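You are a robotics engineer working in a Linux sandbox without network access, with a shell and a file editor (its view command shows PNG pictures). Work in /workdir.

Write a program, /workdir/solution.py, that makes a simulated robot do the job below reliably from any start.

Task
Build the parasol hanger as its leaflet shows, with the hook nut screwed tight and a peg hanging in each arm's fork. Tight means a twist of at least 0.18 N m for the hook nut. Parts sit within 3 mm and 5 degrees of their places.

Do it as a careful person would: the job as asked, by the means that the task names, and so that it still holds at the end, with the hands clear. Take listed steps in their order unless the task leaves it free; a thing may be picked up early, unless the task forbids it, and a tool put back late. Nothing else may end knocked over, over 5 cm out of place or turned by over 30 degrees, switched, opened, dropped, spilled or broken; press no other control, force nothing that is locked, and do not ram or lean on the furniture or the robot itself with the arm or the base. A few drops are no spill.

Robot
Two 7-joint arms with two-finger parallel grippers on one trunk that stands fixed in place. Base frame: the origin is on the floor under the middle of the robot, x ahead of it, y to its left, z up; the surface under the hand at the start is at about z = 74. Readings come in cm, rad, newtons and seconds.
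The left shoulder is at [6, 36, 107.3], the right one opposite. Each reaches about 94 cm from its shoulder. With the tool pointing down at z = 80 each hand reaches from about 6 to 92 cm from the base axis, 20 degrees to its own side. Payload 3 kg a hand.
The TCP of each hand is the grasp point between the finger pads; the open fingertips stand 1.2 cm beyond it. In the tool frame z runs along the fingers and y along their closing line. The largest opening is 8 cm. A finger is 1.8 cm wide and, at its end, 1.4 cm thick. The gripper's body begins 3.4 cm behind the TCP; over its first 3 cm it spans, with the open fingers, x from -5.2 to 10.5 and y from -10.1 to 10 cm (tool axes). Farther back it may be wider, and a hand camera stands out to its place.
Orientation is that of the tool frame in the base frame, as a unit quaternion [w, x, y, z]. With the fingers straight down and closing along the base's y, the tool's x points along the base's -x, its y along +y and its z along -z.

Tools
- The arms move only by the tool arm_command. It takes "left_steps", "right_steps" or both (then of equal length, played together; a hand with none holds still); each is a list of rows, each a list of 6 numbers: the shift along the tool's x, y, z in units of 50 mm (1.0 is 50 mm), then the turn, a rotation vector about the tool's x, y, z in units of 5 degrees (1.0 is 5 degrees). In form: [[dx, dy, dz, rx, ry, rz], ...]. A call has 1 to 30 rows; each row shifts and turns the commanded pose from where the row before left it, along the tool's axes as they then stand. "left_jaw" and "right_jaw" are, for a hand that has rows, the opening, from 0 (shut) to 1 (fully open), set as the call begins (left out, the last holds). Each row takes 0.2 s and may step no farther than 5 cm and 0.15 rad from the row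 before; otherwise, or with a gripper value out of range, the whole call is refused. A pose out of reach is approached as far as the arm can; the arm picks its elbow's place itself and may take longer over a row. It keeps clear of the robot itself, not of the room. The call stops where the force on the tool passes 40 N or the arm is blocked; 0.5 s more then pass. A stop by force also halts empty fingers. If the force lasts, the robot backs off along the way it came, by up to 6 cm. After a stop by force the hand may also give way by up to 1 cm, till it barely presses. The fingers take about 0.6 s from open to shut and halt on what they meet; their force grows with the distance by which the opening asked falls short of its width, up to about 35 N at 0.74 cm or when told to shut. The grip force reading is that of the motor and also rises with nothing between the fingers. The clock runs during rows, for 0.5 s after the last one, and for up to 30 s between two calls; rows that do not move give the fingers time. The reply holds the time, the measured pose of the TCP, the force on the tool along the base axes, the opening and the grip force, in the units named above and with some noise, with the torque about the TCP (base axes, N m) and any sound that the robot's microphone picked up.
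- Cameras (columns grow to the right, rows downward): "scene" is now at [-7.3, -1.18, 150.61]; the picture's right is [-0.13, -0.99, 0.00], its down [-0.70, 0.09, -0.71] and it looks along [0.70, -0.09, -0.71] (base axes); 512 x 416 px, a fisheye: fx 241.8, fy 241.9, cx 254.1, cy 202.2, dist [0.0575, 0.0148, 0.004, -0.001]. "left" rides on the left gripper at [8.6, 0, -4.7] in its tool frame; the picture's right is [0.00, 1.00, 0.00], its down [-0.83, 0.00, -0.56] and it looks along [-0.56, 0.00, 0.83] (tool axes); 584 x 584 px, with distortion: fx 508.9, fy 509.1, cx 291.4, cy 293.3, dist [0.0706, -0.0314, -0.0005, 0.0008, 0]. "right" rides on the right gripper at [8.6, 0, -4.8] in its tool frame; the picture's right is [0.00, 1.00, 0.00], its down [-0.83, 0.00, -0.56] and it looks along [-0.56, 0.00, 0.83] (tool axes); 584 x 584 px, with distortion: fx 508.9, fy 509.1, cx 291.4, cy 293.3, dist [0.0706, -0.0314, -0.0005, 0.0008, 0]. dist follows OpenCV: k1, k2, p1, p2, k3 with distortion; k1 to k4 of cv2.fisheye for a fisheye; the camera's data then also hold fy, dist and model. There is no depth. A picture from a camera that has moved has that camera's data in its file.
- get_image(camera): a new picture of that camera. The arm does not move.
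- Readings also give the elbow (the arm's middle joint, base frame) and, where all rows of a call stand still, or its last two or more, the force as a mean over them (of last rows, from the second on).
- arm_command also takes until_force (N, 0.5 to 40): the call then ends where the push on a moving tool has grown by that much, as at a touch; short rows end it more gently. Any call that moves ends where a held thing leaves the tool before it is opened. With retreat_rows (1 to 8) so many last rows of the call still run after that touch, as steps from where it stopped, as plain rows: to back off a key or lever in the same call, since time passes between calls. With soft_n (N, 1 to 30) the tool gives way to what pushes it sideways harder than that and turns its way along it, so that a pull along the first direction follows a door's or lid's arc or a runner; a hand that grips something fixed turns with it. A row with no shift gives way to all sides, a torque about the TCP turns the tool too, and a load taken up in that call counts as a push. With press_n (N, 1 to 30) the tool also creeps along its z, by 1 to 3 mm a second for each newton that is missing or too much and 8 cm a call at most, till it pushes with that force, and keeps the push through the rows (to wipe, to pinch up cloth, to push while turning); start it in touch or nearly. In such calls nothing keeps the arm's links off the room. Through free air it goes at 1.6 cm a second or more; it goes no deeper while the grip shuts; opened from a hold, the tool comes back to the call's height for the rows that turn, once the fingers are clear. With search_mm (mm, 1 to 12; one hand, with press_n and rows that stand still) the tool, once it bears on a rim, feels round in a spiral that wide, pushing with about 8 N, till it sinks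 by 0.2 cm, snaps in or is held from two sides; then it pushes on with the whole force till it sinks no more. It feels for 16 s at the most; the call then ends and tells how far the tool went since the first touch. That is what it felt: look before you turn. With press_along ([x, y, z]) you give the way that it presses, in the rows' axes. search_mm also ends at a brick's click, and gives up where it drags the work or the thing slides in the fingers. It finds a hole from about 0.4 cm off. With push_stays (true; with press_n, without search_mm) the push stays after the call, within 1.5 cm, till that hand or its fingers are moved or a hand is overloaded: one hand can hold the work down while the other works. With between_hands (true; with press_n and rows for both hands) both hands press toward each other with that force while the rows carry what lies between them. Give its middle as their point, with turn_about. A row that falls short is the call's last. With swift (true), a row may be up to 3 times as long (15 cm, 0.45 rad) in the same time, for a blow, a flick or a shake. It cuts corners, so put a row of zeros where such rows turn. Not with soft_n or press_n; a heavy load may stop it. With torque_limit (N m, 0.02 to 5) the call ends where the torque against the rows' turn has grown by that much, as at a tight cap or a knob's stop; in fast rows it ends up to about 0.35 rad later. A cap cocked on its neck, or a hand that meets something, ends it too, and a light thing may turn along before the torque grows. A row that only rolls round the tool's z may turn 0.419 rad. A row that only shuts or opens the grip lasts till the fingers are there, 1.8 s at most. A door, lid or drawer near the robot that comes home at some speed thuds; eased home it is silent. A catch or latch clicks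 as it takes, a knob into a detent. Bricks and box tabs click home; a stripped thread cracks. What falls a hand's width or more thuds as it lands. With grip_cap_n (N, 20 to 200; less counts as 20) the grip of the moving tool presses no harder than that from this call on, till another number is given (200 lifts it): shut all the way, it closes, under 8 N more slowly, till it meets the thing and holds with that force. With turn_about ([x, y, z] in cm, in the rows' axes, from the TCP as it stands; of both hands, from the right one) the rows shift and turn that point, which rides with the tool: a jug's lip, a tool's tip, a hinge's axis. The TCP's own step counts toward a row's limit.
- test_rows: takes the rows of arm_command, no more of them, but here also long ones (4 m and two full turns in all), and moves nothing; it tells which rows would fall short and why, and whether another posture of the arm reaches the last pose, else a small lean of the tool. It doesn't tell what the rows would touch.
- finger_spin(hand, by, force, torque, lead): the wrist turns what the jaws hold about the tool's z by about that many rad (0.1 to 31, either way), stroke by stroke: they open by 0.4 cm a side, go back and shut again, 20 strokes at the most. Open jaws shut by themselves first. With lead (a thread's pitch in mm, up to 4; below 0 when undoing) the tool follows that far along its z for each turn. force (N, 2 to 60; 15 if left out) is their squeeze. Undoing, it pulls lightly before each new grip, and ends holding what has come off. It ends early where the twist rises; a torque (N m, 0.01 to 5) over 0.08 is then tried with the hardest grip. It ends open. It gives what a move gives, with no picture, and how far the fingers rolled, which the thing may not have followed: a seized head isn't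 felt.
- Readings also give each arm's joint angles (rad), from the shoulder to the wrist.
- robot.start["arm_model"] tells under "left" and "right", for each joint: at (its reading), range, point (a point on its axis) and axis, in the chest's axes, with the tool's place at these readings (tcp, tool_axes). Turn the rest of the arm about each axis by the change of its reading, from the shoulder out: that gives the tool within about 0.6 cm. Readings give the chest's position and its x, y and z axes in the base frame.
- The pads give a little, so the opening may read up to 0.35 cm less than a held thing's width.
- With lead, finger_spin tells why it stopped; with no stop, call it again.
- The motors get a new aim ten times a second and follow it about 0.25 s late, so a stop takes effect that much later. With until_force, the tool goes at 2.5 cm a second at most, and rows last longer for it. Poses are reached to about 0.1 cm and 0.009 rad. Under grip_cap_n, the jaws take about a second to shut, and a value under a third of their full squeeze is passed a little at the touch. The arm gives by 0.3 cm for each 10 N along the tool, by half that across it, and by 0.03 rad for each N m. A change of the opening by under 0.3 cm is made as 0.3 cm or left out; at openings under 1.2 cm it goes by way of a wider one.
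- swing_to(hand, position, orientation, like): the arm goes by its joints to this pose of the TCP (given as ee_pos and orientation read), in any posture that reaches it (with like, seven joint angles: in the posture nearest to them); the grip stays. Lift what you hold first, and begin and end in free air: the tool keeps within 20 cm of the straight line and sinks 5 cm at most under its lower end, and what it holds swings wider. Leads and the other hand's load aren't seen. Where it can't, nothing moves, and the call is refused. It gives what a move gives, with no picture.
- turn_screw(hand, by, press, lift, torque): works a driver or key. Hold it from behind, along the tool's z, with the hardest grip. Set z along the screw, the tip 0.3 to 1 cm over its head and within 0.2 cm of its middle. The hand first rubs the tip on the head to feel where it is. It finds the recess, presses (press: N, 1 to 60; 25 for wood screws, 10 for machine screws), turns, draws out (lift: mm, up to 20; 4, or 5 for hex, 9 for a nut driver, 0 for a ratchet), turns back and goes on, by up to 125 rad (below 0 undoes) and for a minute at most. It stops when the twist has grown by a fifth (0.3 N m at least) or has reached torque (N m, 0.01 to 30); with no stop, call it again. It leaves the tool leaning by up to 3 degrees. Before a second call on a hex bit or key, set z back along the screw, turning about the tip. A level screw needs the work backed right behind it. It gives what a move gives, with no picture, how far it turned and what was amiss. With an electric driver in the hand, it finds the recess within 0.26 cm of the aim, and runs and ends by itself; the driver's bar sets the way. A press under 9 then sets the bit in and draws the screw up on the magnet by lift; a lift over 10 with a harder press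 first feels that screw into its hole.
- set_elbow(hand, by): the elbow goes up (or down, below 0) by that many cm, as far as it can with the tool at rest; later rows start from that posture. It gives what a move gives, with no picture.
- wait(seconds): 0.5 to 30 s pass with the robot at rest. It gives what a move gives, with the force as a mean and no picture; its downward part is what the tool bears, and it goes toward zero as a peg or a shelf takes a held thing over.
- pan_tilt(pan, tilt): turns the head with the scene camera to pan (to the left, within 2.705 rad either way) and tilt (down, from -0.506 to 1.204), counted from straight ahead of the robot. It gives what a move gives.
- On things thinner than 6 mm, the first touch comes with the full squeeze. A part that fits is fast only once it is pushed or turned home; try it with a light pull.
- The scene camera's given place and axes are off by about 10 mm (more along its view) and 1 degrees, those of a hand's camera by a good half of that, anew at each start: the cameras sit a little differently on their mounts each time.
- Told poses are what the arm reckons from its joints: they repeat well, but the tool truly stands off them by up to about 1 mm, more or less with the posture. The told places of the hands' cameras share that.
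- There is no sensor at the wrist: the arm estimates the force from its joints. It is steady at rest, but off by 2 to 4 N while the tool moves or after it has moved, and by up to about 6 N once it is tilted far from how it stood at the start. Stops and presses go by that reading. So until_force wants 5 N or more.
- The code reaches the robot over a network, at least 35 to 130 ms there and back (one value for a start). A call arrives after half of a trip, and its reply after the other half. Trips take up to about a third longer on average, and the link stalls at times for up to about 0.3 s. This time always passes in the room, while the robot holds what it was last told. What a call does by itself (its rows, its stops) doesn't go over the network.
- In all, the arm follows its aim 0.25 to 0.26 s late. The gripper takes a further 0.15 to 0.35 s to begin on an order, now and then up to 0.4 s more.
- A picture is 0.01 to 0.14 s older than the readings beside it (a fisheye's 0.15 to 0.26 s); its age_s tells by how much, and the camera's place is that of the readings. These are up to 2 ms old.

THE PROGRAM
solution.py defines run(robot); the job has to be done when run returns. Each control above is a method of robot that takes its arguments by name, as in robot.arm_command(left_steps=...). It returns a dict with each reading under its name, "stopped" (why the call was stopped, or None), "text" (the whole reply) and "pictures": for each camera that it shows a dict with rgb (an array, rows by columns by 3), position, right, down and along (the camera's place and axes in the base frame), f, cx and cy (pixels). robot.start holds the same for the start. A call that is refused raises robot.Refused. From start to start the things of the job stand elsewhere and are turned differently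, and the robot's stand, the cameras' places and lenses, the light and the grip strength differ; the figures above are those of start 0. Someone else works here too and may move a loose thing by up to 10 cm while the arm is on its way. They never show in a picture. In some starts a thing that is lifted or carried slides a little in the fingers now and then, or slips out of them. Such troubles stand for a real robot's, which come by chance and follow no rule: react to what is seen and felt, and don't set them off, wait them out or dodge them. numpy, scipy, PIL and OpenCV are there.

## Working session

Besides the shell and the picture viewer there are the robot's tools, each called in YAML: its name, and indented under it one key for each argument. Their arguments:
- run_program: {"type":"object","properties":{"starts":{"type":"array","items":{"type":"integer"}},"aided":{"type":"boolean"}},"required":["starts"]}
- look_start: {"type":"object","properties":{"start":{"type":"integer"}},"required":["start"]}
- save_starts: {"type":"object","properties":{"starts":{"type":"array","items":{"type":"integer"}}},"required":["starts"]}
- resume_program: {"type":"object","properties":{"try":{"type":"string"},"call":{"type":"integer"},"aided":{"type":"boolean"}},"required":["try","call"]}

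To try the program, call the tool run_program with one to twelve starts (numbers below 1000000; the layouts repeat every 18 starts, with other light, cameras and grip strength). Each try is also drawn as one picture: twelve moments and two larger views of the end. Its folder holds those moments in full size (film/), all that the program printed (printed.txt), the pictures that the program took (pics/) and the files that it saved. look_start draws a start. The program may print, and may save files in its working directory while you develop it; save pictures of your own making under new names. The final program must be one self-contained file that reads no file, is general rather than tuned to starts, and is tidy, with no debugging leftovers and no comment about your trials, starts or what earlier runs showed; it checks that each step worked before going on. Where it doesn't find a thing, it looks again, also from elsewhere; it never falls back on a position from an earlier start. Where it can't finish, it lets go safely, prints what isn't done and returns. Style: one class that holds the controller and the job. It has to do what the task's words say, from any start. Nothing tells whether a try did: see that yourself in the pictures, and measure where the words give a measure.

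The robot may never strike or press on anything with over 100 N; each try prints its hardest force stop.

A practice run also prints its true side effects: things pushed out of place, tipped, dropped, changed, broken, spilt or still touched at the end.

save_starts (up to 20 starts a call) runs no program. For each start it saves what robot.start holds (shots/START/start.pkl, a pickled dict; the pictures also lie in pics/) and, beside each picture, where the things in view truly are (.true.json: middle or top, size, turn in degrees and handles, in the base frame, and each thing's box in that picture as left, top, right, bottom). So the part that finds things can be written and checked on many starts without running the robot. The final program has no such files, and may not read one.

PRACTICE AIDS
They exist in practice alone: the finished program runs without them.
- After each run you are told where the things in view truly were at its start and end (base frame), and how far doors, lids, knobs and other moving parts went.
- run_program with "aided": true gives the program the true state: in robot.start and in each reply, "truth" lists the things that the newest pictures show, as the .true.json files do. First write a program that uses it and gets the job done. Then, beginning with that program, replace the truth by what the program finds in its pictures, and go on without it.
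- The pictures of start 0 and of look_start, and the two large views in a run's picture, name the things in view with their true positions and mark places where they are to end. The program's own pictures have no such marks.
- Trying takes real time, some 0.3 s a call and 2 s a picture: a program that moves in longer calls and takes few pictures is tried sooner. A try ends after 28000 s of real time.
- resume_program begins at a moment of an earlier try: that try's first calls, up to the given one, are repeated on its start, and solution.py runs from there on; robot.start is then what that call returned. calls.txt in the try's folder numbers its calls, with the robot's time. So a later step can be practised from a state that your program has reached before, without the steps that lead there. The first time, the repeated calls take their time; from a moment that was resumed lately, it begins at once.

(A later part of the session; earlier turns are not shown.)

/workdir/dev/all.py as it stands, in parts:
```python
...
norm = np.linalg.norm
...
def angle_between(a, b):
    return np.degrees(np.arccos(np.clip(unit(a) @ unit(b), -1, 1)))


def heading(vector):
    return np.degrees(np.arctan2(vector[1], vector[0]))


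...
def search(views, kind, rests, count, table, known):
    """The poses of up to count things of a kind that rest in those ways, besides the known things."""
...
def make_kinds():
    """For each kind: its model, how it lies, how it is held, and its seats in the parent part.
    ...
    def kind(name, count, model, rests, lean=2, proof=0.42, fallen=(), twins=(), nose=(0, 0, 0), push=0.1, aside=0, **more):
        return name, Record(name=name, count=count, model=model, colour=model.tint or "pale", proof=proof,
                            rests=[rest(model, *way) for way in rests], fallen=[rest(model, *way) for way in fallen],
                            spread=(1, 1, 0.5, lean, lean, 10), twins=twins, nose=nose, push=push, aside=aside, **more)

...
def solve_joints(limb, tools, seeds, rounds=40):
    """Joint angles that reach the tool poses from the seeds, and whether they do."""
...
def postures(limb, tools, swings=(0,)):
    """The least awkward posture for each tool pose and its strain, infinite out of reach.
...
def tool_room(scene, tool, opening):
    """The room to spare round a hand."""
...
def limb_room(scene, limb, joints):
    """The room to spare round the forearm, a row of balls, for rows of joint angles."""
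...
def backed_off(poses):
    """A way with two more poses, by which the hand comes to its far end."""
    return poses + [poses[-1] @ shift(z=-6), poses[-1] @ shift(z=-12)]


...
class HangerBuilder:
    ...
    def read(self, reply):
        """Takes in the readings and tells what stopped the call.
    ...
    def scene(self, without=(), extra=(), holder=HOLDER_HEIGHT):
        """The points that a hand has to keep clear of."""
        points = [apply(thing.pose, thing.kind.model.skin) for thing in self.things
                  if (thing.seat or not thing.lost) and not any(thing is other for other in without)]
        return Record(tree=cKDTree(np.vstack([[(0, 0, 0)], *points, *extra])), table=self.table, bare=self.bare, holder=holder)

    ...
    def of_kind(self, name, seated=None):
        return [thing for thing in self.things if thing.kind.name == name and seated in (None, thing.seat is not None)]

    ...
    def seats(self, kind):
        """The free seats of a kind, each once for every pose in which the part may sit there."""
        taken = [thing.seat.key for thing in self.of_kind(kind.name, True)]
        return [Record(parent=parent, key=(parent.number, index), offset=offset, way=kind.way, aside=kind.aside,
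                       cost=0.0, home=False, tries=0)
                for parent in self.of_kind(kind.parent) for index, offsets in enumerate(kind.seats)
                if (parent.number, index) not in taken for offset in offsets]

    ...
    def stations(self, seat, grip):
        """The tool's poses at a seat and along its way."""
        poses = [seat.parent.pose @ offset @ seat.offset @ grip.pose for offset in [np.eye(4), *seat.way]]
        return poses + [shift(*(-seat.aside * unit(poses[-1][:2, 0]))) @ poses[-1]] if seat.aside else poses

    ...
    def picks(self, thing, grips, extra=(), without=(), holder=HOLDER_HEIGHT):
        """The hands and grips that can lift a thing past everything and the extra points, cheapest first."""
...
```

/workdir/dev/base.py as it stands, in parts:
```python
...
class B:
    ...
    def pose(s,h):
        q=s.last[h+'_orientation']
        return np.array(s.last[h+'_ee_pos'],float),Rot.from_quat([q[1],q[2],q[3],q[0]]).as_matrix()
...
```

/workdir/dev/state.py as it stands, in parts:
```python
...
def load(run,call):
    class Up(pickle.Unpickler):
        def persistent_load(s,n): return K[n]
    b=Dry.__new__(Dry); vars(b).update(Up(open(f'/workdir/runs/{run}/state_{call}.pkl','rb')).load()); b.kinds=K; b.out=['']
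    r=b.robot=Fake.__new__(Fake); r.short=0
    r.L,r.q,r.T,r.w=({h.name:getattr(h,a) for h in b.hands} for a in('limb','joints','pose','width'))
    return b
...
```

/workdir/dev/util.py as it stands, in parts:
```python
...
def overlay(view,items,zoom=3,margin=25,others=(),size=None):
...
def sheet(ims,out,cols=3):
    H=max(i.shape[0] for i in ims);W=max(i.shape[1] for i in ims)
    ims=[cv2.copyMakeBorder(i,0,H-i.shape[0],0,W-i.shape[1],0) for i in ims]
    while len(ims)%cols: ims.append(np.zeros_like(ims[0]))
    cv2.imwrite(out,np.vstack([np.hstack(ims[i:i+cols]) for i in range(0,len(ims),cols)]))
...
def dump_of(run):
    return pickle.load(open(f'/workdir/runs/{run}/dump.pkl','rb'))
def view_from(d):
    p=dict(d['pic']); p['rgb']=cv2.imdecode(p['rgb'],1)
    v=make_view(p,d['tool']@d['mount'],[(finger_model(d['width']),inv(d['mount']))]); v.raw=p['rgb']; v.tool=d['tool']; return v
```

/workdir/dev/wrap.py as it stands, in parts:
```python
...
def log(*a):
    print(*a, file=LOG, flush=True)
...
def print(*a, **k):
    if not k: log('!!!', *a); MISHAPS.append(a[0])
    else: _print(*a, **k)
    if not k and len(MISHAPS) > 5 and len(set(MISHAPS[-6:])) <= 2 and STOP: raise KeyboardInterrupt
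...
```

View /workdir/v/a.png

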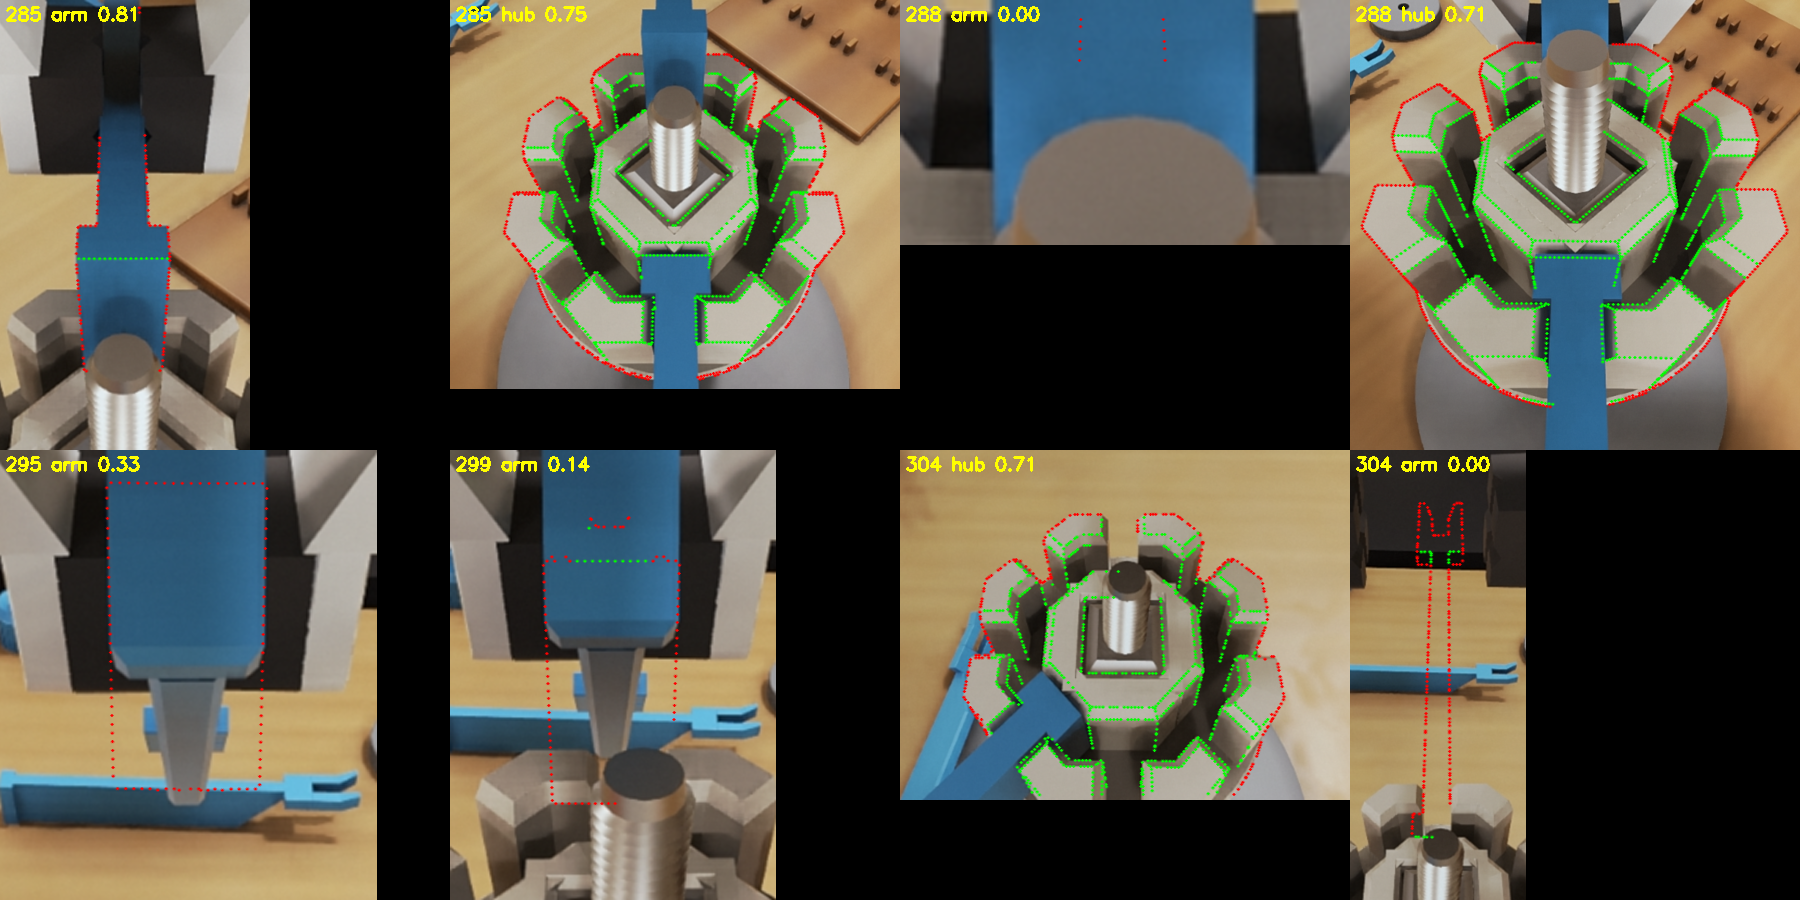

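```bash
cd /workdir; cat dev/fits.py; cat dev/tr.py; cat dev/err.py
```

```text
"""fits.py RUN CALL... : overlays of the fits made at these calls (before | after)"""
exec(open('/workdir/dev/util.py').read())
import os; K=make_kinds(); d=dump_of(sys.argv[1]); ims=[]
for f in d['fits']:
    if str(f["call"]) in sys.argv[2:] or str(f["call"])+("h" if f["held"] else "p") in sys.argv[2:]:
        v=view_from(d['views'][f['views'][0]]); m=K[f['kind']].model
        im=overlay(v,[(m,f['pose'])],margin=60,others=[(K[k].model,T) for k,T in f['others']],size=int(os.environ.get("S",450)))
        cv2.putText(im,'%d %s %.2f'%(f['call'],f['kind'],f['support']),(5,20),0,.6,(0,255,255),2); ims.append(im)
sheet(ims,'/workdir/v/a.png',int(os.environ.get("C",4)))
"""tr.py RUN CALL NAME : truth listed with the look at that call"""
import sys,pickle
d=pickle.load(open(f'/workdir/runs/{sys.argv[1]}/dump.pkl','rb'))
for v in d['views']:
    if str(v['call'])==sys.argv[2]:
        for t in v['truth'] or []:
            if sys.argv[3] in t['name']: print({k:x for k,x in t.items() if k not in('box','boxes')})
"""err.py RUN... : errors of the before-grasp measurements against the truth"""
exec(open('/workdir/dev/util.py').read()); K=make_kinds(); from collections import defaultdict
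E=defaultdict(list)
for run in sys.argv[1:]:
    d=dump_of(run)
    for f in d['fits']:
        if f['held'] or tuple(f['spread'])!=K[f['kind']].spread or f['support']<K[f['kind']].proof: continue
        m=K[f['kind']].model; tr=[t for t in d['views'][f['views'][0]]['truth'] or [] if 'centre' in t]
        c=apply(f['pose'],m.middle); t=min(tr,key=lambda t:norm(t['centre']-c))
        if norm(t['centre']-c)<2: E[f['kind']].append([*(apply(f['before'],m.middle)-t['centre']),*(c-t['centre']),f['support'],int(run.split('start')[1]),f['call']])
for k,e in E.items():
    e=np.array(e); print(k,len(e),'mean',e[:,:6].mean(0).round(2),'sd',e[:,:6].std(0).round(2))
    for r in e[np.argsort(-norm(e[:,3:6]-np.median(e[:,3:6],0),axis=1))[:4]]: print('    ',r.round(2))
```

```bash
cd /workdir; for c in 258 262 281 285; do echo $c; python3 dev/tr.py 020_start23 $c hub; python3 dev/tr.py 020_start23 $c arm | grep -E "'centre': \[[^]]*, 9[0-9]\.[0-9]+\]"; done | cut -c1-220; grep -E "STOCK" runs/020_start23/log.txt | sed -E 's/peg\[[^]]*\] ?//g' | cut -c1-700 | head -3; echo; grep -E "STOCK" runs/020_start19/log.txt | tail -1 | sed -E 's/arm\[[^]]*\]\*? ?//g'| cut -c1-800; grep -c STOCK runs/020_start19/log.txt; grep STOCK runs/020_start19/log.txt | awk '{print gsub(/peg/,"")}' | xargs
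```

```text
258
{'name': 'parasol hub', 'centre': [61.0, -4.0, 90.2], 'size': [5.9, 5.9, 2.4], 'yaw': -180.0, 'tilt': 0, 'foot_top_z': [89.0, 91.4]}
{'name': 'parasol arm', 'centre': [67.0, -10.0, 94.1], 'size': [14.2, 1.6, 2.2], 'yaw': -44.0, 'tilt': 1, 'foot_top_z': [92.9, 95.2]}
262
{'name': 'parasol hub', 'centre': [61.0, -4.0, 90.2], 'size': [5.9, 5.9, 2.4], 'yaw': -179.0, 'tilt': 0, 'foot_top_z': [89.0, 91.4]}
{'name': 'parasol arm', 'centre': [67.1, -10.0, 91.5], 'size': [14.2, 1.6, 2.2], 'yaw': -45.0, 'tilt': 1, 'foot_top_z': [90.3, 92.7]}
281
{'name': 'parasol hub', 'centre': [61.1, -4.1, 90.2], 'size': [5.9, 5.9, 2.4], 'yaw': -178.0, 'tilt': 2, 'foot_top_z': [88.9, 91.6]}
{'name': 'parasol arm', 'centre': [67.3, -10.0, 90.2], 'size': [14.2, 1.6, 2.2], 'yaw': -43.0, 'tilt': 3, 'foot_top_z': [88.6, 91.7]}
{'name': 'parasol arm', 'centre': [54.8, 1.9, 94.2], 'size': [14.2, 1.6, 2.2], 'yaw': 137.0, 'tilt': 1, 'foot_top_z': [92.9, 95.4]}
285
{'name': 'parasol hub', 'centre': [61.1, -4.1, 90.2], 'size': [5.9, 5.9, 2.4], 'yaw': -179.0, 'tilt': 1, 'foot_top_z': [89.0, 91.5]}
{'name': 'parasol arm', 'centre': [67.3, -10.1, 90.3], 'size': [14.2, 1.6, 2.2], 'yaw': -44.0, 'tilt': 2, 'foot_top_z': [88.9, 91.7]}
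{'name': 'parasol arm', 'centre': [55.0, 1.6, 92.2], 'size': [14.2, 1.6, 2.2], 'yaw': 137.0, 'tilt': 3, 'foot_top_z': [90.6, 93.7]}
   STOCK table 73.95 leaflet[82.30 -3.94 73.95|-0.0 0.0 0.3] foot[61.02 -4.06 73.98|0.1 0.2 90.4] arm[63.46 9.09 73.91|-0.6 -0.5 2.0] arm[59.76 -18.80 73.91|0.2 -0.4 -71.8] arm[42.59 -14.76 73.95|0.0 0.2 81.6] arm[48.80 -9.78 74.00|-1.5 0.5 84.3] arm[71.91 -12.58 73.91|0.2 0.0 90.7] arm[33.22 -24.08 74.04|-0.2 0.8 24.7] arm[33.86 16.23 74.83|-1.5 5.5 -135.1] arm[45.14 -33.70 74.57|92.9 -2.1 -137.4] nut[77.33 15.10 73.98|0.9 -0.2 101.3] disc[69.42 16.09 74.00|0.9 -0.5 1.8] hub[48.80 32.89 73.96|-0.2 0.0 80.3] post[86.78 26.70 73.96|0.2 -0.7 77.0]
   STOCK table 73.95 leaflet[82.30 -3.94 73.95|-0.0 0.0 0.3] foot[60.96 -4.08 73.80|0.0 -0.0 93.0] arm[62.09 -5.09 89.07|-0.0 0.0 -42.0]* hub[60.97 -4.09 88.75|0.0 -0.0 93.0]* post[60.96 -4.08 74.95|-0.0 0.0 -87.0]* arm[32.12 24.45 73.91|0.2 -0.3 -179.9] arm[35.94 -12.49 73.99|7.6 0.2 90.2] arm[45.22 -33.75 74.61|94.2 -1.7 -137.8] arm[33.72 16.23 73.91|-1.2 -0.2 -133.8] arm[17.54 8.35 73.91|0.0 -0.3 44.8] arm[33.01 -23.88 74.37|2.8 2.7 24.0] arm[67.03 -12.37 75.55|-115.1 -0.3 167.6] nut[22.43 -13.41 73.97|0.6 -0.2 45.1] disc[31.37 5.84 74.29|1.5 6.5 -15.6]
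   STOCK table 73.95 leaflet[82.30 -3.94 73.95|-0.0 0.0 0.3] foot[60.99 -4.08 73.86|-0.0 0.2 90.6] arm[62.06 -5.09 89.13|-0.1 -0.1 -44.4]* hub[60.99 -4.04 88.81|-0.0 0.2 90.6]* post[60.99 -4.07 75.01|0.0 -0.2 -89.4]* arm[32.97 -24.13 74.60|2.3 4.1 25.1] arm[33.74 16.22 73.91|-0.7 -0.6 -133.8] arm[63.46 6.93 74.46|-86.2 -1.4 -165.0] arm[66.95 -12.48 74.97|-105.3 -3.3 168.1] arm[35.63 -12.59 73.98|11.7 -0.7 89.7] arm[45.05 -33.70 74.54|92.1 -1.9 -137.0] arm[32.31 24.56 73.93|-3.3 -0.0 -179.9] nut[22.78 -13.64 73.96|0.4 0.2 -135.4] disc[31.39 5.71 73.99|-0.5 -0.7 -9.5]

   STOCK table 74.05 leaflet[87.17 11.03 74.05|0.0 0.0 -0.0] foot[65.81 10.91 74.14|-0.1 0.3 0.8] nut[38.81 -26.73 74.05|0.0 -0.1 -2.0] peg[76.45 -20.37 74.65|-1.2 0.5 103.0] peg[75.31 -16.37 74.67|-0.7 1.0 102.8] peg[77.29 -24.48 74.97|0.0 0.8 100.8] peg[72.10 -21.43 74.50|-0.6 -0.2 100.8] peg[70.99 -17.40 74.06|-0.1 0.3 101.2] peg[69.76 -13.34 74.54|1.1 -0.1 104.1] peg[74.25 -12.18 74.54|-1.0 0.1 111.8] peg[72.98 -25.50 74.61|0.8 -1.0 104.2] disc[30.82 2.61 74.09|-0.7 0.2 10.0] hub[55.04 48.75 74.06|0.1 0.2 44.6] post[86.46 54.09 74.78|86.1 3.7 -90.6]
3
8 8 8
```

```bash
cd /workdir; grep -n -E "STOCK|^> add" runs/020_start19/log.txt | cut -c1-40 | awk -F: '{printf "%s;", $2}' | sed 's/> add //g; s/ *STOCK[^;]*/S/g' ; echo; tail -32 runs/020_start19/log.txt | cut -c1-150
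```

```text
S;post;S;post;post;post;S;post;hub;arm;arm;arm;arm;arm;arm;arm;arm;disc;nut;peg;peg;peg;peg;peg;peg;peg;peg;peg;peg;peg;peg;peg;peg;peg;peg;peg;peg;peg;peg;peg;peg;peg;peg;peg;peg;peg;peg;peg;peg;peg;peg;peg;peg;peg;
> release right [0.00 0.00 7.00|0.0 0.0 0.0]
   #1287 2921.5 arm_c r 1 {'right_jaw': 0.4125} [33.55, 21.84, 81.7] F [0.7, 0.2, 1.9] Tz 0.0 w 3.27   
   #1288 2922.9 arm_c r 3  [33.62, 21.76, 88.53] F [0.2, -1.6, 0.9] Tz -0.2 w 3.27   
   #1289 2924.1 wait r   [33.62, 21.77, 88.52] F [0.1, -1.8, 1.0] Tz -0.2 w 3.27   
   #1290 pic right
> confirm peg[33.57 21.84 74.05|-0.1 0.2 135.1] 
 = measure peg[33.57 21.84 74.05|-0.1 0.2 135.1] -> fit[33.40 21.99 74.01|-1.7 0.2 135.1] sup 0.63 n294 sd [0.04 0.03 0.08 0.37 0.39 0.93] 0.3s
   #1291 2928.7 swing r   [28.0, -49.99, 115.98] F [0.5, -0.7, 3.4] Tz -0.06 w 3.27   dq 0.00
!!! Not done: 5 of 8 of the part 'peg' known to be home
END real 3829 cpu 763
   leaflet[87.17 11.03 74.05|0.0 0.0 -0.0] False False None
   foot[66.12 11.13 74.01|-0.0 0.1 0.3] False False None
   arm[64.81 12.24 89.40|-0.5 0.0 131.6] True False True
   arm[65.99 12.69 89.37|0.3 0.5 89.1] True False True
   arm[67.47 11.17 89.38|-0.5 0.3 -0.9] True False True
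   arm[64.70 9.89 89.35|0.4 0.0 -137.9] True False True
   arm[64.30 11.08 89.36|-0.1 -0.3 177.5] True False True
   arm[67.05 12.23 89.37|-0.2 0.6 44.1] True False True
   arm[66.82 9.89 89.42|0.7 -0.4 -47.5] True False True
   arm[65.79 9.35 89.38|0.5 -0.1 -92.9] True False True
   nut[65.84 10.94 92.59|-0.3 -0.8 -16.1] True False True
   peg[55.37 1.55 84.94|0.1 0.3 -137.6] True False True
   peg[75.44 0.57 85.00|-1.1 0.7 132.4] True False True
   peg[33.40 21.99 74.07|-1.7 0.2 135.1] False False None
   peg[51.77 11.66 85.03|-0.1 -0.1 -2.4] True False True
   peg[70.99 -17.40 74.06|-0.1 0.3 101.2] False False None
   peg[56.42 21.80 84.91|0.5 0.1 -47.9] True False True
   peg[65.20 -3.15 84.99|-0.8 -0.5 86.6] True False True
   peg[72.98 -25.50 74.61|0.8 -1.0 104.2] False False None
   disc[65.96 10.89 91.34|0.0 0.3 133.4] True False True
   hub[65.97 11.19 89.07|0.3 0.5 89.1] True False True
   post[66.06 10.87 75.08|0.1 -1.0 0.0] True False True
```

```bash
cd /workdir; export OMP_NUM_THREADS=1; cat dev/state.py; ls runs/020_start19/state_* | sed 's/.*state_//; s/.pkl//' | sort -n | tail -40 | xargs; grep -E "^ = direct_plan" runs/020_start19/log.txt | tail -62 | head -24 | cut -c1-170
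```

```text
"""helpers to load a run's checkpoint into the dry builder"""
import sys; A=sys.argv[1:]; sys.argv=sys.argv[:1]; exec(open('/workdir/dev/plan.py').read()); n=0
def load(run,call):
    class Up(pickle.Unpickler):
        def persistent_load(s,n): return K[n]
    b=Dry.__new__(Dry); vars(b).update(Up(open(f'/workdir/runs/{run}/state_{call}.pkl','rb')).load()); b.kinds=K; b.out=['']
    r=b.robot=Fake.__new__(Fake); r.short=0
    r.L,r.q,r.T,r.w=({h.name:getattr(h,a) for h in b.hands} for a in('limb','joints','pose','width'))
    return b
def why_route(b,h,g):
    sc=b.surroundings(h,h.held); load=apply(inv(h.grip.pose), h.held.kind.model.skin[::2]) if h.held else np.array([(0,0,-2)])
    (q,),(c,)=postures(h.limb,[g]); print(h.name,'from',h.pose[:3,3],'goal',g[:3,3],'z',g[:3,2],'x',g[:3,0],'cost',c,'q',q,'now',h.joints)
    e1=b.exits(h,sc,load,h.pose,h.joints); e2=b.exits(h,sc,load,g,q)
    print(' out',[e[0] for e in e1],'in',[e[0] for e in e2])
    print(' room at in',[round(swing_room(sc,h.limb,e[2],e[2],h.width,load,0),1) for e in e2],'out',[round(swing_room(sc,h.limb,e[2],e[2],h.width,load,0),1) for e in e1])
    print(' limb',[limb_room(sc,h.limb,e[2][None]).round(1)[0] for e in e2],'tool',[round(tool_room(sc,e[1],h.width),1) for e in e2])
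    print(' best swing',max(swing_room(sc,h.limb,a[2],e[2],h.width,load,0) for a in e1 for e in e2))
442 467 493 519 542 603 630 658 687 718 747 768 786 804 822 840 858 876 894 912 930 948 966 984 1002 1020 1038 1056 1074 1092 1110 1128 1146 1164 1182 1200 1218 1236 1254 1272
 = direct_plan (136) -> plan(peg[74.25 -12.18 74.54|-1.0 0.1 111.8] right [0.00 0.00 7.70|180.0 0.0 180.0] cost 2.0 None) 1.1s
 = direct_plan (121) -> plan(peg[75.31 -16.37 74.67|-0.7 1.0 102.8] right [0.00 0.00 7.94|-180.0 -20.0 -150.0] cost 5.2 None) 0.9s
 = direct_plan (96) -> None 0.7s
 = direct_plan (31) -> plan(peg[77.29 -24.48 74.97|0.0 0.8 100.8] right [0.00 0.00 7.70|180.0 0.0 120.0] cost 1.8 None) 1.9s
 = direct_plan (131) -> None 0.6s
 = direct_plan (62) -> plan(peg[33.37 21.97 74.07|1.2 0.5 -89.7] right [0.00 0.00 7.70|180.0 0.0 -90.0] cost 1.8 None) 4.4s
 = direct_plan (132) -> None 0.6s
 = direct_plan (63) -> plan(peg[33.31 21.92 74.07|-1.5 0.0 134.1] right [0.00 0.00 7.70|180.0 0.0 -90.0] cost 1.8 None) 5.2s
 = direct_plan (132) -> None 0.6s
 = direct_plan (63) -> plan(peg[33.36 21.91 74.07|-1.6 0.1 134.6] right [0.00 0.00 7.70|180.0 0.0 -90.0] cost 1.8 None) 4.4s
 = direct_plan (129) -> None 0.7s
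 = direct_plan (60) -> plan(peg[33.32 21.89 74.05|-0.2 0.1 135.2] right [0.00 0.00 7.70|180.0 0.0 -90.0] cost 1.8 None) 5.1s
 = direct_plan (132) -> None 0.6s
 = direct_plan (63) -> plan(peg[33.33 21.96 74.07|-1.8 0.1 134.7] right [0.00 0.00 7.70|180.0 0.0 -90.0] cost 1.8 None) 5.2s
 = direct_plan (130) -> None 0.7s
 = direct_plan (61) -> plan(peg[33.47 22.01 74.07|-1.8 0.1 135.1] right [0.00 0.00 7.70|180.0 0.0 -90.0] cost 1.8 None) 5.3s
 = direct_plan (130) -> None 0.7s
 = direct_plan (61) -> plan(peg[33.41 21.96 74.07|-1.6 0.2 134.9] right [0.00 0.00 7.70|180.0 0.0 -90.0] cost 1.8 None) 5.2s
 = direct_plan (129) -> None 0.7s
 = direct_plan (60) -> plan(peg[33.22 21.81 74.05|-0.1 0.0 134.7] right [0.00 0.00 7.70|180.0 0.0 -90.0] cost 1.8 None) 5.2s
 = direct_plan (129) -> None 0.6s
 = direct_plan (60) -> plan(peg[33.33 21.88 74.06|-0.4 0.1 134.7] right [0.00 0.00 7.70|180.0 0.0 -90.0] cost 1.8 None) 5.2s
 = direct_plan (129) -> None 0.9s
 = direct_plan (60) -> plan(peg[33.23 21.86 74.05|-0.2 0.0 134.7] right [0.00 0.00 7.70|180.0 0.0 -90.0] cost 1.8 None) 5.1s
```

```bash
cd /workdir; cat > dev/stations.py <<'E'
"""stations.py RUN... : hand positions at the two stations of each arm insertion"""
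import sys,re,numpy as np
np.set_printoptions(precision=2,suppress=True)
for run in sys.argv[1:]:
    L=open(f'/workdir/runs/{run}/log.txt').read().split('\n'); out=[]
    for i,l in enumerate(L):
        if l.startswith(' = line_up') and 'measure hub' in L[i-1] and 'arm' in L[i-2]:
            M=[x for x in L[i+1:i+4] if 'arm_c' in x][:2]
            if len(M)<2 or 'until_force' not in M[1]: continue
            P=[np.array(eval(re.search(r'\[[^]]*\]',m).group())) for m in M]
            out.append('%s%.2f%s'%(M[0].split()[0],np.linalg.norm((P[0]-P[1])[:2]),'STOP' if 'stopped' in M[1] else ''))
    print(run,*out)
E
python3 dev/stations.py $(ls runs | grep -E "^018|^020_start(18|19|23|35)")
```

```text
018_start0 #2300.00 #2660.11 #2890.07 #3270.03 #3530.00 #3770.02 #4500.04 #4750.03
018_start1 #3530.02 #3750.06 #3990.09 #4230.01STOP #4980.19STOP #5170.12 #5430.10 #5670.09 #5920.07 #6170.04
018_start11 #1660.03 #1900.01 #2140.06 #2660.02 #2910.01 #3430.01 #3670.03 #4200.04
018_start13 #4240.06 #4470.01 #4710.09 #4960.04 #5210.05 #5450.09 #5690.11 #5940.03
018_start14 #2160.03 #2410.10 #2920.04 #3160.04 #3390.10 #4310.03 #4560.04 #4950.04
018_start16 #3170.01 #3530.07 #3760.02 #4440.06 #4690.01 #4950.08 #5190.06 #5590.03
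018_start2 #2070.02 #2310.09 #2560.04 #2790.02 #3040.05 #3550.08 #4210.04
018_start9 #2170.04 #2530.03 #2780.13 #3040.14 #3270.13
020_start18 #2400.01 #2630.09 #2880.08 #3130.06 #3380.08STOP #3660.11 #4060.05 #4320.07
020_start19 #3380.01 #3610.08 #3840.02 #4090.07 #4340.02 #4590.08 #4850.02 #5110.04
020_start23 #2590.00 #2820.22STOP #2960.06 #3530.15STOP #3670.01 #4250.06 #4480.15 #4710.02 #4970.11 #5390.05
020_start35 #2010.03 #2240.10 #2470.02 #2720.06STOP #2980.09 #3230.08 #3480.06STOP #6700.11
```

```bash
cd /workdir; export OMP_NUM_THREADS=1; cat > /tmp/a.py <<'E'
exec(open('dev/state.py').read())
b=load('020_start19',822); kind=K['peg']; seats=b.seats(kind); print(len(seats))
th=[t for t in b.of_kind('peg',False)][0]; print([t.pose[:3,3].round() for t in b.of_kind('peg',False)])
sc=b.scene([th])
for seat in seats[::2]:
    print('seat',round(heading(seat.parent.pose[:3,0])))
    for h in b.hands:
        rows=[]
        for s in [s for s in seats if s.key==seat.key]:
          for g in kind.grips:
            W=np.array(backed_off(b.stations(s,g))); q,c=postures(h.limb,W[:1])
            if not np.isfinite(c[0]): continue
            q,ok=solve_joints(h.limb,W,np.tile(q,(len(W),1)),20)
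            tr=np.array([tool_room(sc,w,g.opening) for w in W]); lr=limb_room(sc,h.limb,q)
            rows.append((min(tr.min(),lr.min())-5*(not ok.all()),h.name,round(angle_between(W[0][:3,2],-Z)),round(heading(W[0][:3,0])),tr.round(1),lr.round(1),ok.all(),c.round(1)))
        for r in sorted(rows,key=lambda r:-r[0])[:2]: print('      ',*r[1:])
for t in b.of_kind('peg',False): print(t.pose[:3,3],[(h.name,sum(p.hand is h for p in b.picks(t,kind.grips))) for h in b.hands])
E
python3 /tmp/a.py; cat > dev/loads.py <<'E'
"""loads.py RUN... : statistics of the fits of held parts"""
import sys,pickle,numpy as np; from collections import defaultdict
E=defaultdict(list)
for run in sys.argv[1:]:
    for l in open(f'/workdir/runs/{run}/log.txt'):
        if l.startswith('   #'): n=l.split()[0]
        if l.startswith(' = measure_load'):
            w=l.split(); i=w.index('sup'); E[w[2].split('[')[0]].append((float(w[i+1]),int(w[i+2][1:]),run[:3]+'_'+run[9:]+n))
for k,e in E.items(): print(k,len(e),'support pct',np.percentile([x[0] for x in e],[10,50]),'low',sorted(e)[:8],'few',sum(x[1]<100 for x in e),sorted(e,key=lambda x:x[1])[:5])
E
python3 dev/loads.py 020_start{18,19,23,35} $(ls runs | grep ^018)
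```

```text
1.0953166484832764
6
[array([33., 22., 74.]), array([ 71., -17.,  74.]), array([ 73., -25.,  75.])]
seat 89
       left 21 -91 [2.  2.9 3.  3.  3.  3.  3. ] [26.3 26.9 27.1 33.7 33.9 39.4 45. ] True [0.]
       left 21 -91 [2.  2.9 3.  3.  3.  3.  3. ] [26.3 26.9 27.1 33.7 33.9 39.4 45. ] True [0.]
       right 39 89 [1.3 1.9 1.9 3.  3.  3.  3. ] [ 4.7  5.2  4.7 27.7 30.7 35.6 40.2] True [0.6]
       right 39 89 [1.3 1.9 1.9 3.  3.  3.  3. ] [ 4.7  5.2  4.7 27.7 30.7 35.6 40.2] True [0.6]
seat -1
       left 20 -1 [1.9 2.8 3.  3.  3.  3.  3. ] [ 4.5  5.1  5.2 33.1 33.2 38.8 44.5] True [0.]
       left 20 -1 [1.9 2.8 3.  3.  3.  3.  3. ] [ 4.5  5.1  5.2 33.1 33.2 38.8 44.5] True [0.]
       right 40 29 [0.6 1.8 1.5 3.  3.  3.  3. ] [ 1.8  2.1  0.1  5.6 26.4 31.  35.6] True [0.]
       right 40 29 [0.6 1.8 1.5 3.  3.  3.  3. ] [ 1.8  2.1  0.1  5.6 26.4 31.  35.6] True [0.]
seat 44
       left 19 44 [1.9 2.8 3.  3.  3.  3.  3. ] [27.5 28.2 28.  34.7 34.9 40.5 46.1] True [0.]
       left 19 44 [1.9 2.8 3.  3.  3.  3.  3. ] [27.5 28.2 28.  34.7 34.9 40.5 46.1] True [0.]
       right 54 74 [-0.4 -0.4  0.9  3.   3.   3.   3. ] [ 0.3  0.7 -2.2  0.6 26.2 30.8 34.7] False [0.9]
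       right 54 74 [-0.4 -0.4  0.9  3.   3.   3.   3. ] [ 0.3  0.7 -2.2  0.6 26.2 30.8 34.7] False [0.9]
[33.32  21.891 74.054] [('left', 22), ('right', 38)]
[ 70.993 -17.401  74.055] [('left', 4), ('right', 30)]
[ 72.98  -25.496  74.61 ] [('left', 0), ('right', 35)]
peg 189 support pct [0.48 0.68] low [(0.24, 330, '018_14#691'), (0.26, 105, '018_13#1385'), (0.28, 339, '018_16#1083'), (0.44, 181, '018_14#695'), (0.47, 430, '020_19#888'), (0.47, 431, '020_19#816'), (0.47, 431, '020_19#942'), (0.47, 438, '020_19#1230')] few 1 [(0.95, 59, '020_18#865'), (0.26, 105, '018_13#1385'), (0.66, 111, '018_14#1024'), (0.62, 151, '018_16#1301'), (0.61, 165, '018_13#811')]
arm 238 support pct [0.68 0.83] low [(0.0, 14, '020_23#288'), (0.07, 55, '018_9#353'), (0.14, 105, '020_23#299'), (0.26, 116, '020_23#359'), (0.27, 126, '020_23#370'), (0.3, 113, '018_2#99'), (0.3, 126, '020_23#366'), (0.33, 105, '020_23#295')] few 2 [(0.0, 14, '020_23#288'), (0.07, 55, '018_9#353'), (0.44, 102, '020_18#344'), (0.54, 102, '018_0#269'), (0.4, 103, '020_35#354')]
hub 29 support pct [0.648 0.71 ] low [(0.61, 1256, '020_23#238'), (0.62, 1254, '020_23#234'), (0.64, 1177, '018_14#197'), (0.65, 1178, '018_14#193'), (0.65, 1201, '018_0#205'), (0.65, 1250, '018_13#394'), (0.66, 1209, '018_0#209'), (0.66, 1249, '018_13#398')] few 0 [(0.71, 755, '018_16#294'), (0.71, 758, '018_16#298'), (0.72, 1033, '020_35#174'), (0.73, 1038, '020_35#178'), (0.71, 1042, '018_2#186')]
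disc 29 support pct [0.684 0.75 ] low [(0.63, 311, '020_35#62'), (0.66, 280, '018_14#523'), (0.66, 294, '018_0#502'), (0.69, 297, '018_0#498'), (0.7, 283, '018_14#519'), (0.7, 296, '020_19#82'), (0.7, 332, '020_23#99'), (0.71, 288, '018_13#643')] few 0 [(0.78, 236, '018_16#83'), (0.81, 263, '018_16#587'), (0.81, 264, '018_16#583'), (0.74, 272, '020_18#459'), (0.77, 276, '020_18#455')]
post 29 support pct [0.806 0.91 ] low [(0.6, 292, '020_19#212'), (0.61, 294, '020_19#221'), (0.79, 405, '018_14#167'), (0.81, 396, '018_14#171'), (0.82, 339, '020_35#156'), (0.82, 358, '020_23#215'), (0.83, 325, '020_23#211'), (0.85, 353, '020_35#152')] few 0 [(0.93, 269, '018_2#161'), (0.92, 285, '020_19#295'), (0.6, 292, '020_19#212'), (0.61, 294, '020_19#221'), (0.95, 298, '020_18#196')]
nut 39 support pct [0.324 0.53 ] low [(0.16, 124, '018_16#854'), (0.19, 180, '018_14#544'), (0.24, 211, '018_13#321'), (0.3, 124, '018_0#520'), (0.33, 153, '018_11#475'), (0.35, 153, '020_35#719'), (0.36, 383, '018_13#334'), (0.36, 522, '020_19#103')] few 0 [(0.3, 124, '018_0#520'), (0.16, 124, '018_16#854'), (0.48, 125, '020_18#482'), (0.47, 134, '018_1#776'), (0.35, 153, '020_35#719')]
```

```bash
cd /workdir; export OMP_NUM_THREADS=1; cat > dev/mfits.py <<'E'
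"""mfits.py RUN:CALL[h|p]... : whole pictures with the fits drawn in"""
exec(open('/workdir/dev/util.py').read())
import os; K=make_kinds(); ims=[]
for a in sys.argv[1:]:
    run,c=a.split(':'); run=run.replace('_','_start'); d=dump_of(run)
    for f in d['fits']:
        if str(f["call"])+("h" if f["held"] else "p")==c:
            v=view_from(d['views'][f['views'][0]]); m=K[f['kind']].model
            im=overlay(v,[(m,f['pose'])],margin=int(os.environ.get("M",150)),others=[(K[k].model,T) for k,T in f['others']],size=int(os.environ.get("S",400)))
            cv2.putText(im,'%s %s %.2f'%(a,f['kind'],f['support']),(5,20),0,.6,(0,255,255),2); ims.append(im)
sheet(ims,'/workdir/v/a.png',int(os.environ.get("C",4)))
E
python3 dev/mfits.py 018_14:691h 018_13:1385h 018_16:1083h 018_2:99h 018_9:353h 020_23:359h 020_23:366h 020_18:344h 020_35:354h 020_35:719h 020_19:103h 020_19:212h; dev/lg 020_start23 350 374 170 | grep -v "^ = misp"
```

```text
 #350 925.3 r 9 {'uf': 10} [56.91, -0.37, 94.85] F [0.5, 1.3, 0.6] Tz 0.05 w 0.54 
 = measure_load arm[59.88 -3.05 92.52|0.1 -0.0 138.1] -> fit[60.08 -3.24 92.50|0.1 -0.0 138.6] sup 0.90 n154
 = measure hub[60.97 -4.09 88.75|0.0 -0.0 93.0] -> fit[61.45 -4.28 89.04|0.7 -2.4 90.6] sup 0.78 n1274
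 = line_up right -> seat[60.38 -3.24 89.42|-1.2 -2.1 135.7] 2.5s
 #353 932.4 r 3 {'uf': 8} [57.57, -0.61, 94.29] F [0.2, 1.1, -1.3] Tz 0.07 w 0.54 
 #354 934.5 r 4 {'uf': 8} [57.53, -0.47, 93.44] F [0.6, 0.8, -1.0] Tz 0.03 w 0.54 STOP4
 = measure_load arm[60.38 -3.28 90.96|-1.1 -2.1 135.6] -> fit[60.60 -3.60 91.40|-0.9 3.4 135.5] sup 0.87 n143
 = measure hub[61.45 -4.28 89.04|0.7 -2.4 90.6] -> fit[61.42 -4.34 88.97|0.6 -1.0 90.9] sup 0.76 n1337
> feel right
 #357 946.5 r 3 {'press_n': 12, 'search_mm': 4, 'press_along': [-0.17729463095430822, 0.01929722523689327, 0.9839686127783408]} [57.46, -0.44, 89.67] F [0.5, 1.7, 2.3] Tz
 = measure_load arm[60.58 -3.50 88.21|-1.5 11.9 134.8] -> fit[60.90 -3.95 90.06|-1.4 27.7 134.6] sup 0.26 n116
 = measure hub[61.42 -4.34 88.97|0.6 -1.0 90.9] -> fit[61.27 -4.29 89.04|-1.7 0.5 89.7] sup 0.69 n1651
 #360 953.6 r 10 [57.69, -0.65, 94.29] F [0.2, 0.6, -1.3] Tz 0.1 w 0.54 
 #361 955.0 r 3 [57.63, -0.64, 95.31] F [0.0, 0.4, -1.5] Tz 0.1 w 0.54 
 #362 956.2 r 1 [57.71, -0.66, 99.23] F [1.1, 2.7, -0.8] Tz -0.02 w 0.54 
 #363 957.3 swing r [57.24, -0.44, 98.91] F [1.7, 0.8, -0.1] Tz -0.03 w 0.54 dq 0.03
 #364 960.1 r 9 {'uf': 10} [57.19, -0.37, 94.93] F [0.6, 1.5, 2.4] Tz -0.01 w 0.54 
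 = measure_load arm[60.05 -3.19 92.72|-1.0 1.5 134.6] -> fit[60.40 -3.67 95.46|-1.0 37.6 134.2] sup 0.30 n126
 = measure hub[61.27 -4.29 89.04|-1.7 0.5 89.7] -> fit[61.33 -4.29 88.99|0.3 -0.8 90.2] sup 0.78 n1309
 = line_up right -> seat[60.27 -3.23 89.34|-0.3 -0.8 135.2] 2.4s
 #367 965.6 r 3 {'uf': 8} [57.47, -0.47, 94.1] F [-0.1, 0.7, 1.2] Tz 0.08 w 0.54 
 #368 967.2 r 4 {'uf': 8} [57.48, -0.47, 92.82] F [-0.2, 1.4, 1.6] Tz 0.14 w 0.54 
 = measure_load arm[60.27 -3.24 90.46|-0.2 -0.7 135.0] -> fit[60.75 -3.86 93.04|-0.1 34.5 135.1] sup 0.27 n126
 = measure hub[61.33 -4.29 88.99|0.3 -0.8 90.2] -> fit[61.31 -4.31 88.97|0.4 -1.0 90.1] sup 0.75 n1467
> push_home right
 #371 973.3 r 5 {'uf': 8} [57.51, -0.67, 91.6] F [0.9, 1.3, 1.7] Tz 0.02 w 0.54 
> release right [0.00 0.00 5.00|0.0 0.0 0.0]
 #372 974.6 r 1 {'right_jaw': 0.3} [57.56, -0.66, 91.63] F [1.1, 1.1, 1.7] Tz 0.12 w 2.35 
 #373 976.0 r 3 [57.57, -0.76, 96.59] F [0.8, 0.5, -2.1] Tz 0.07 w 2.35 
```

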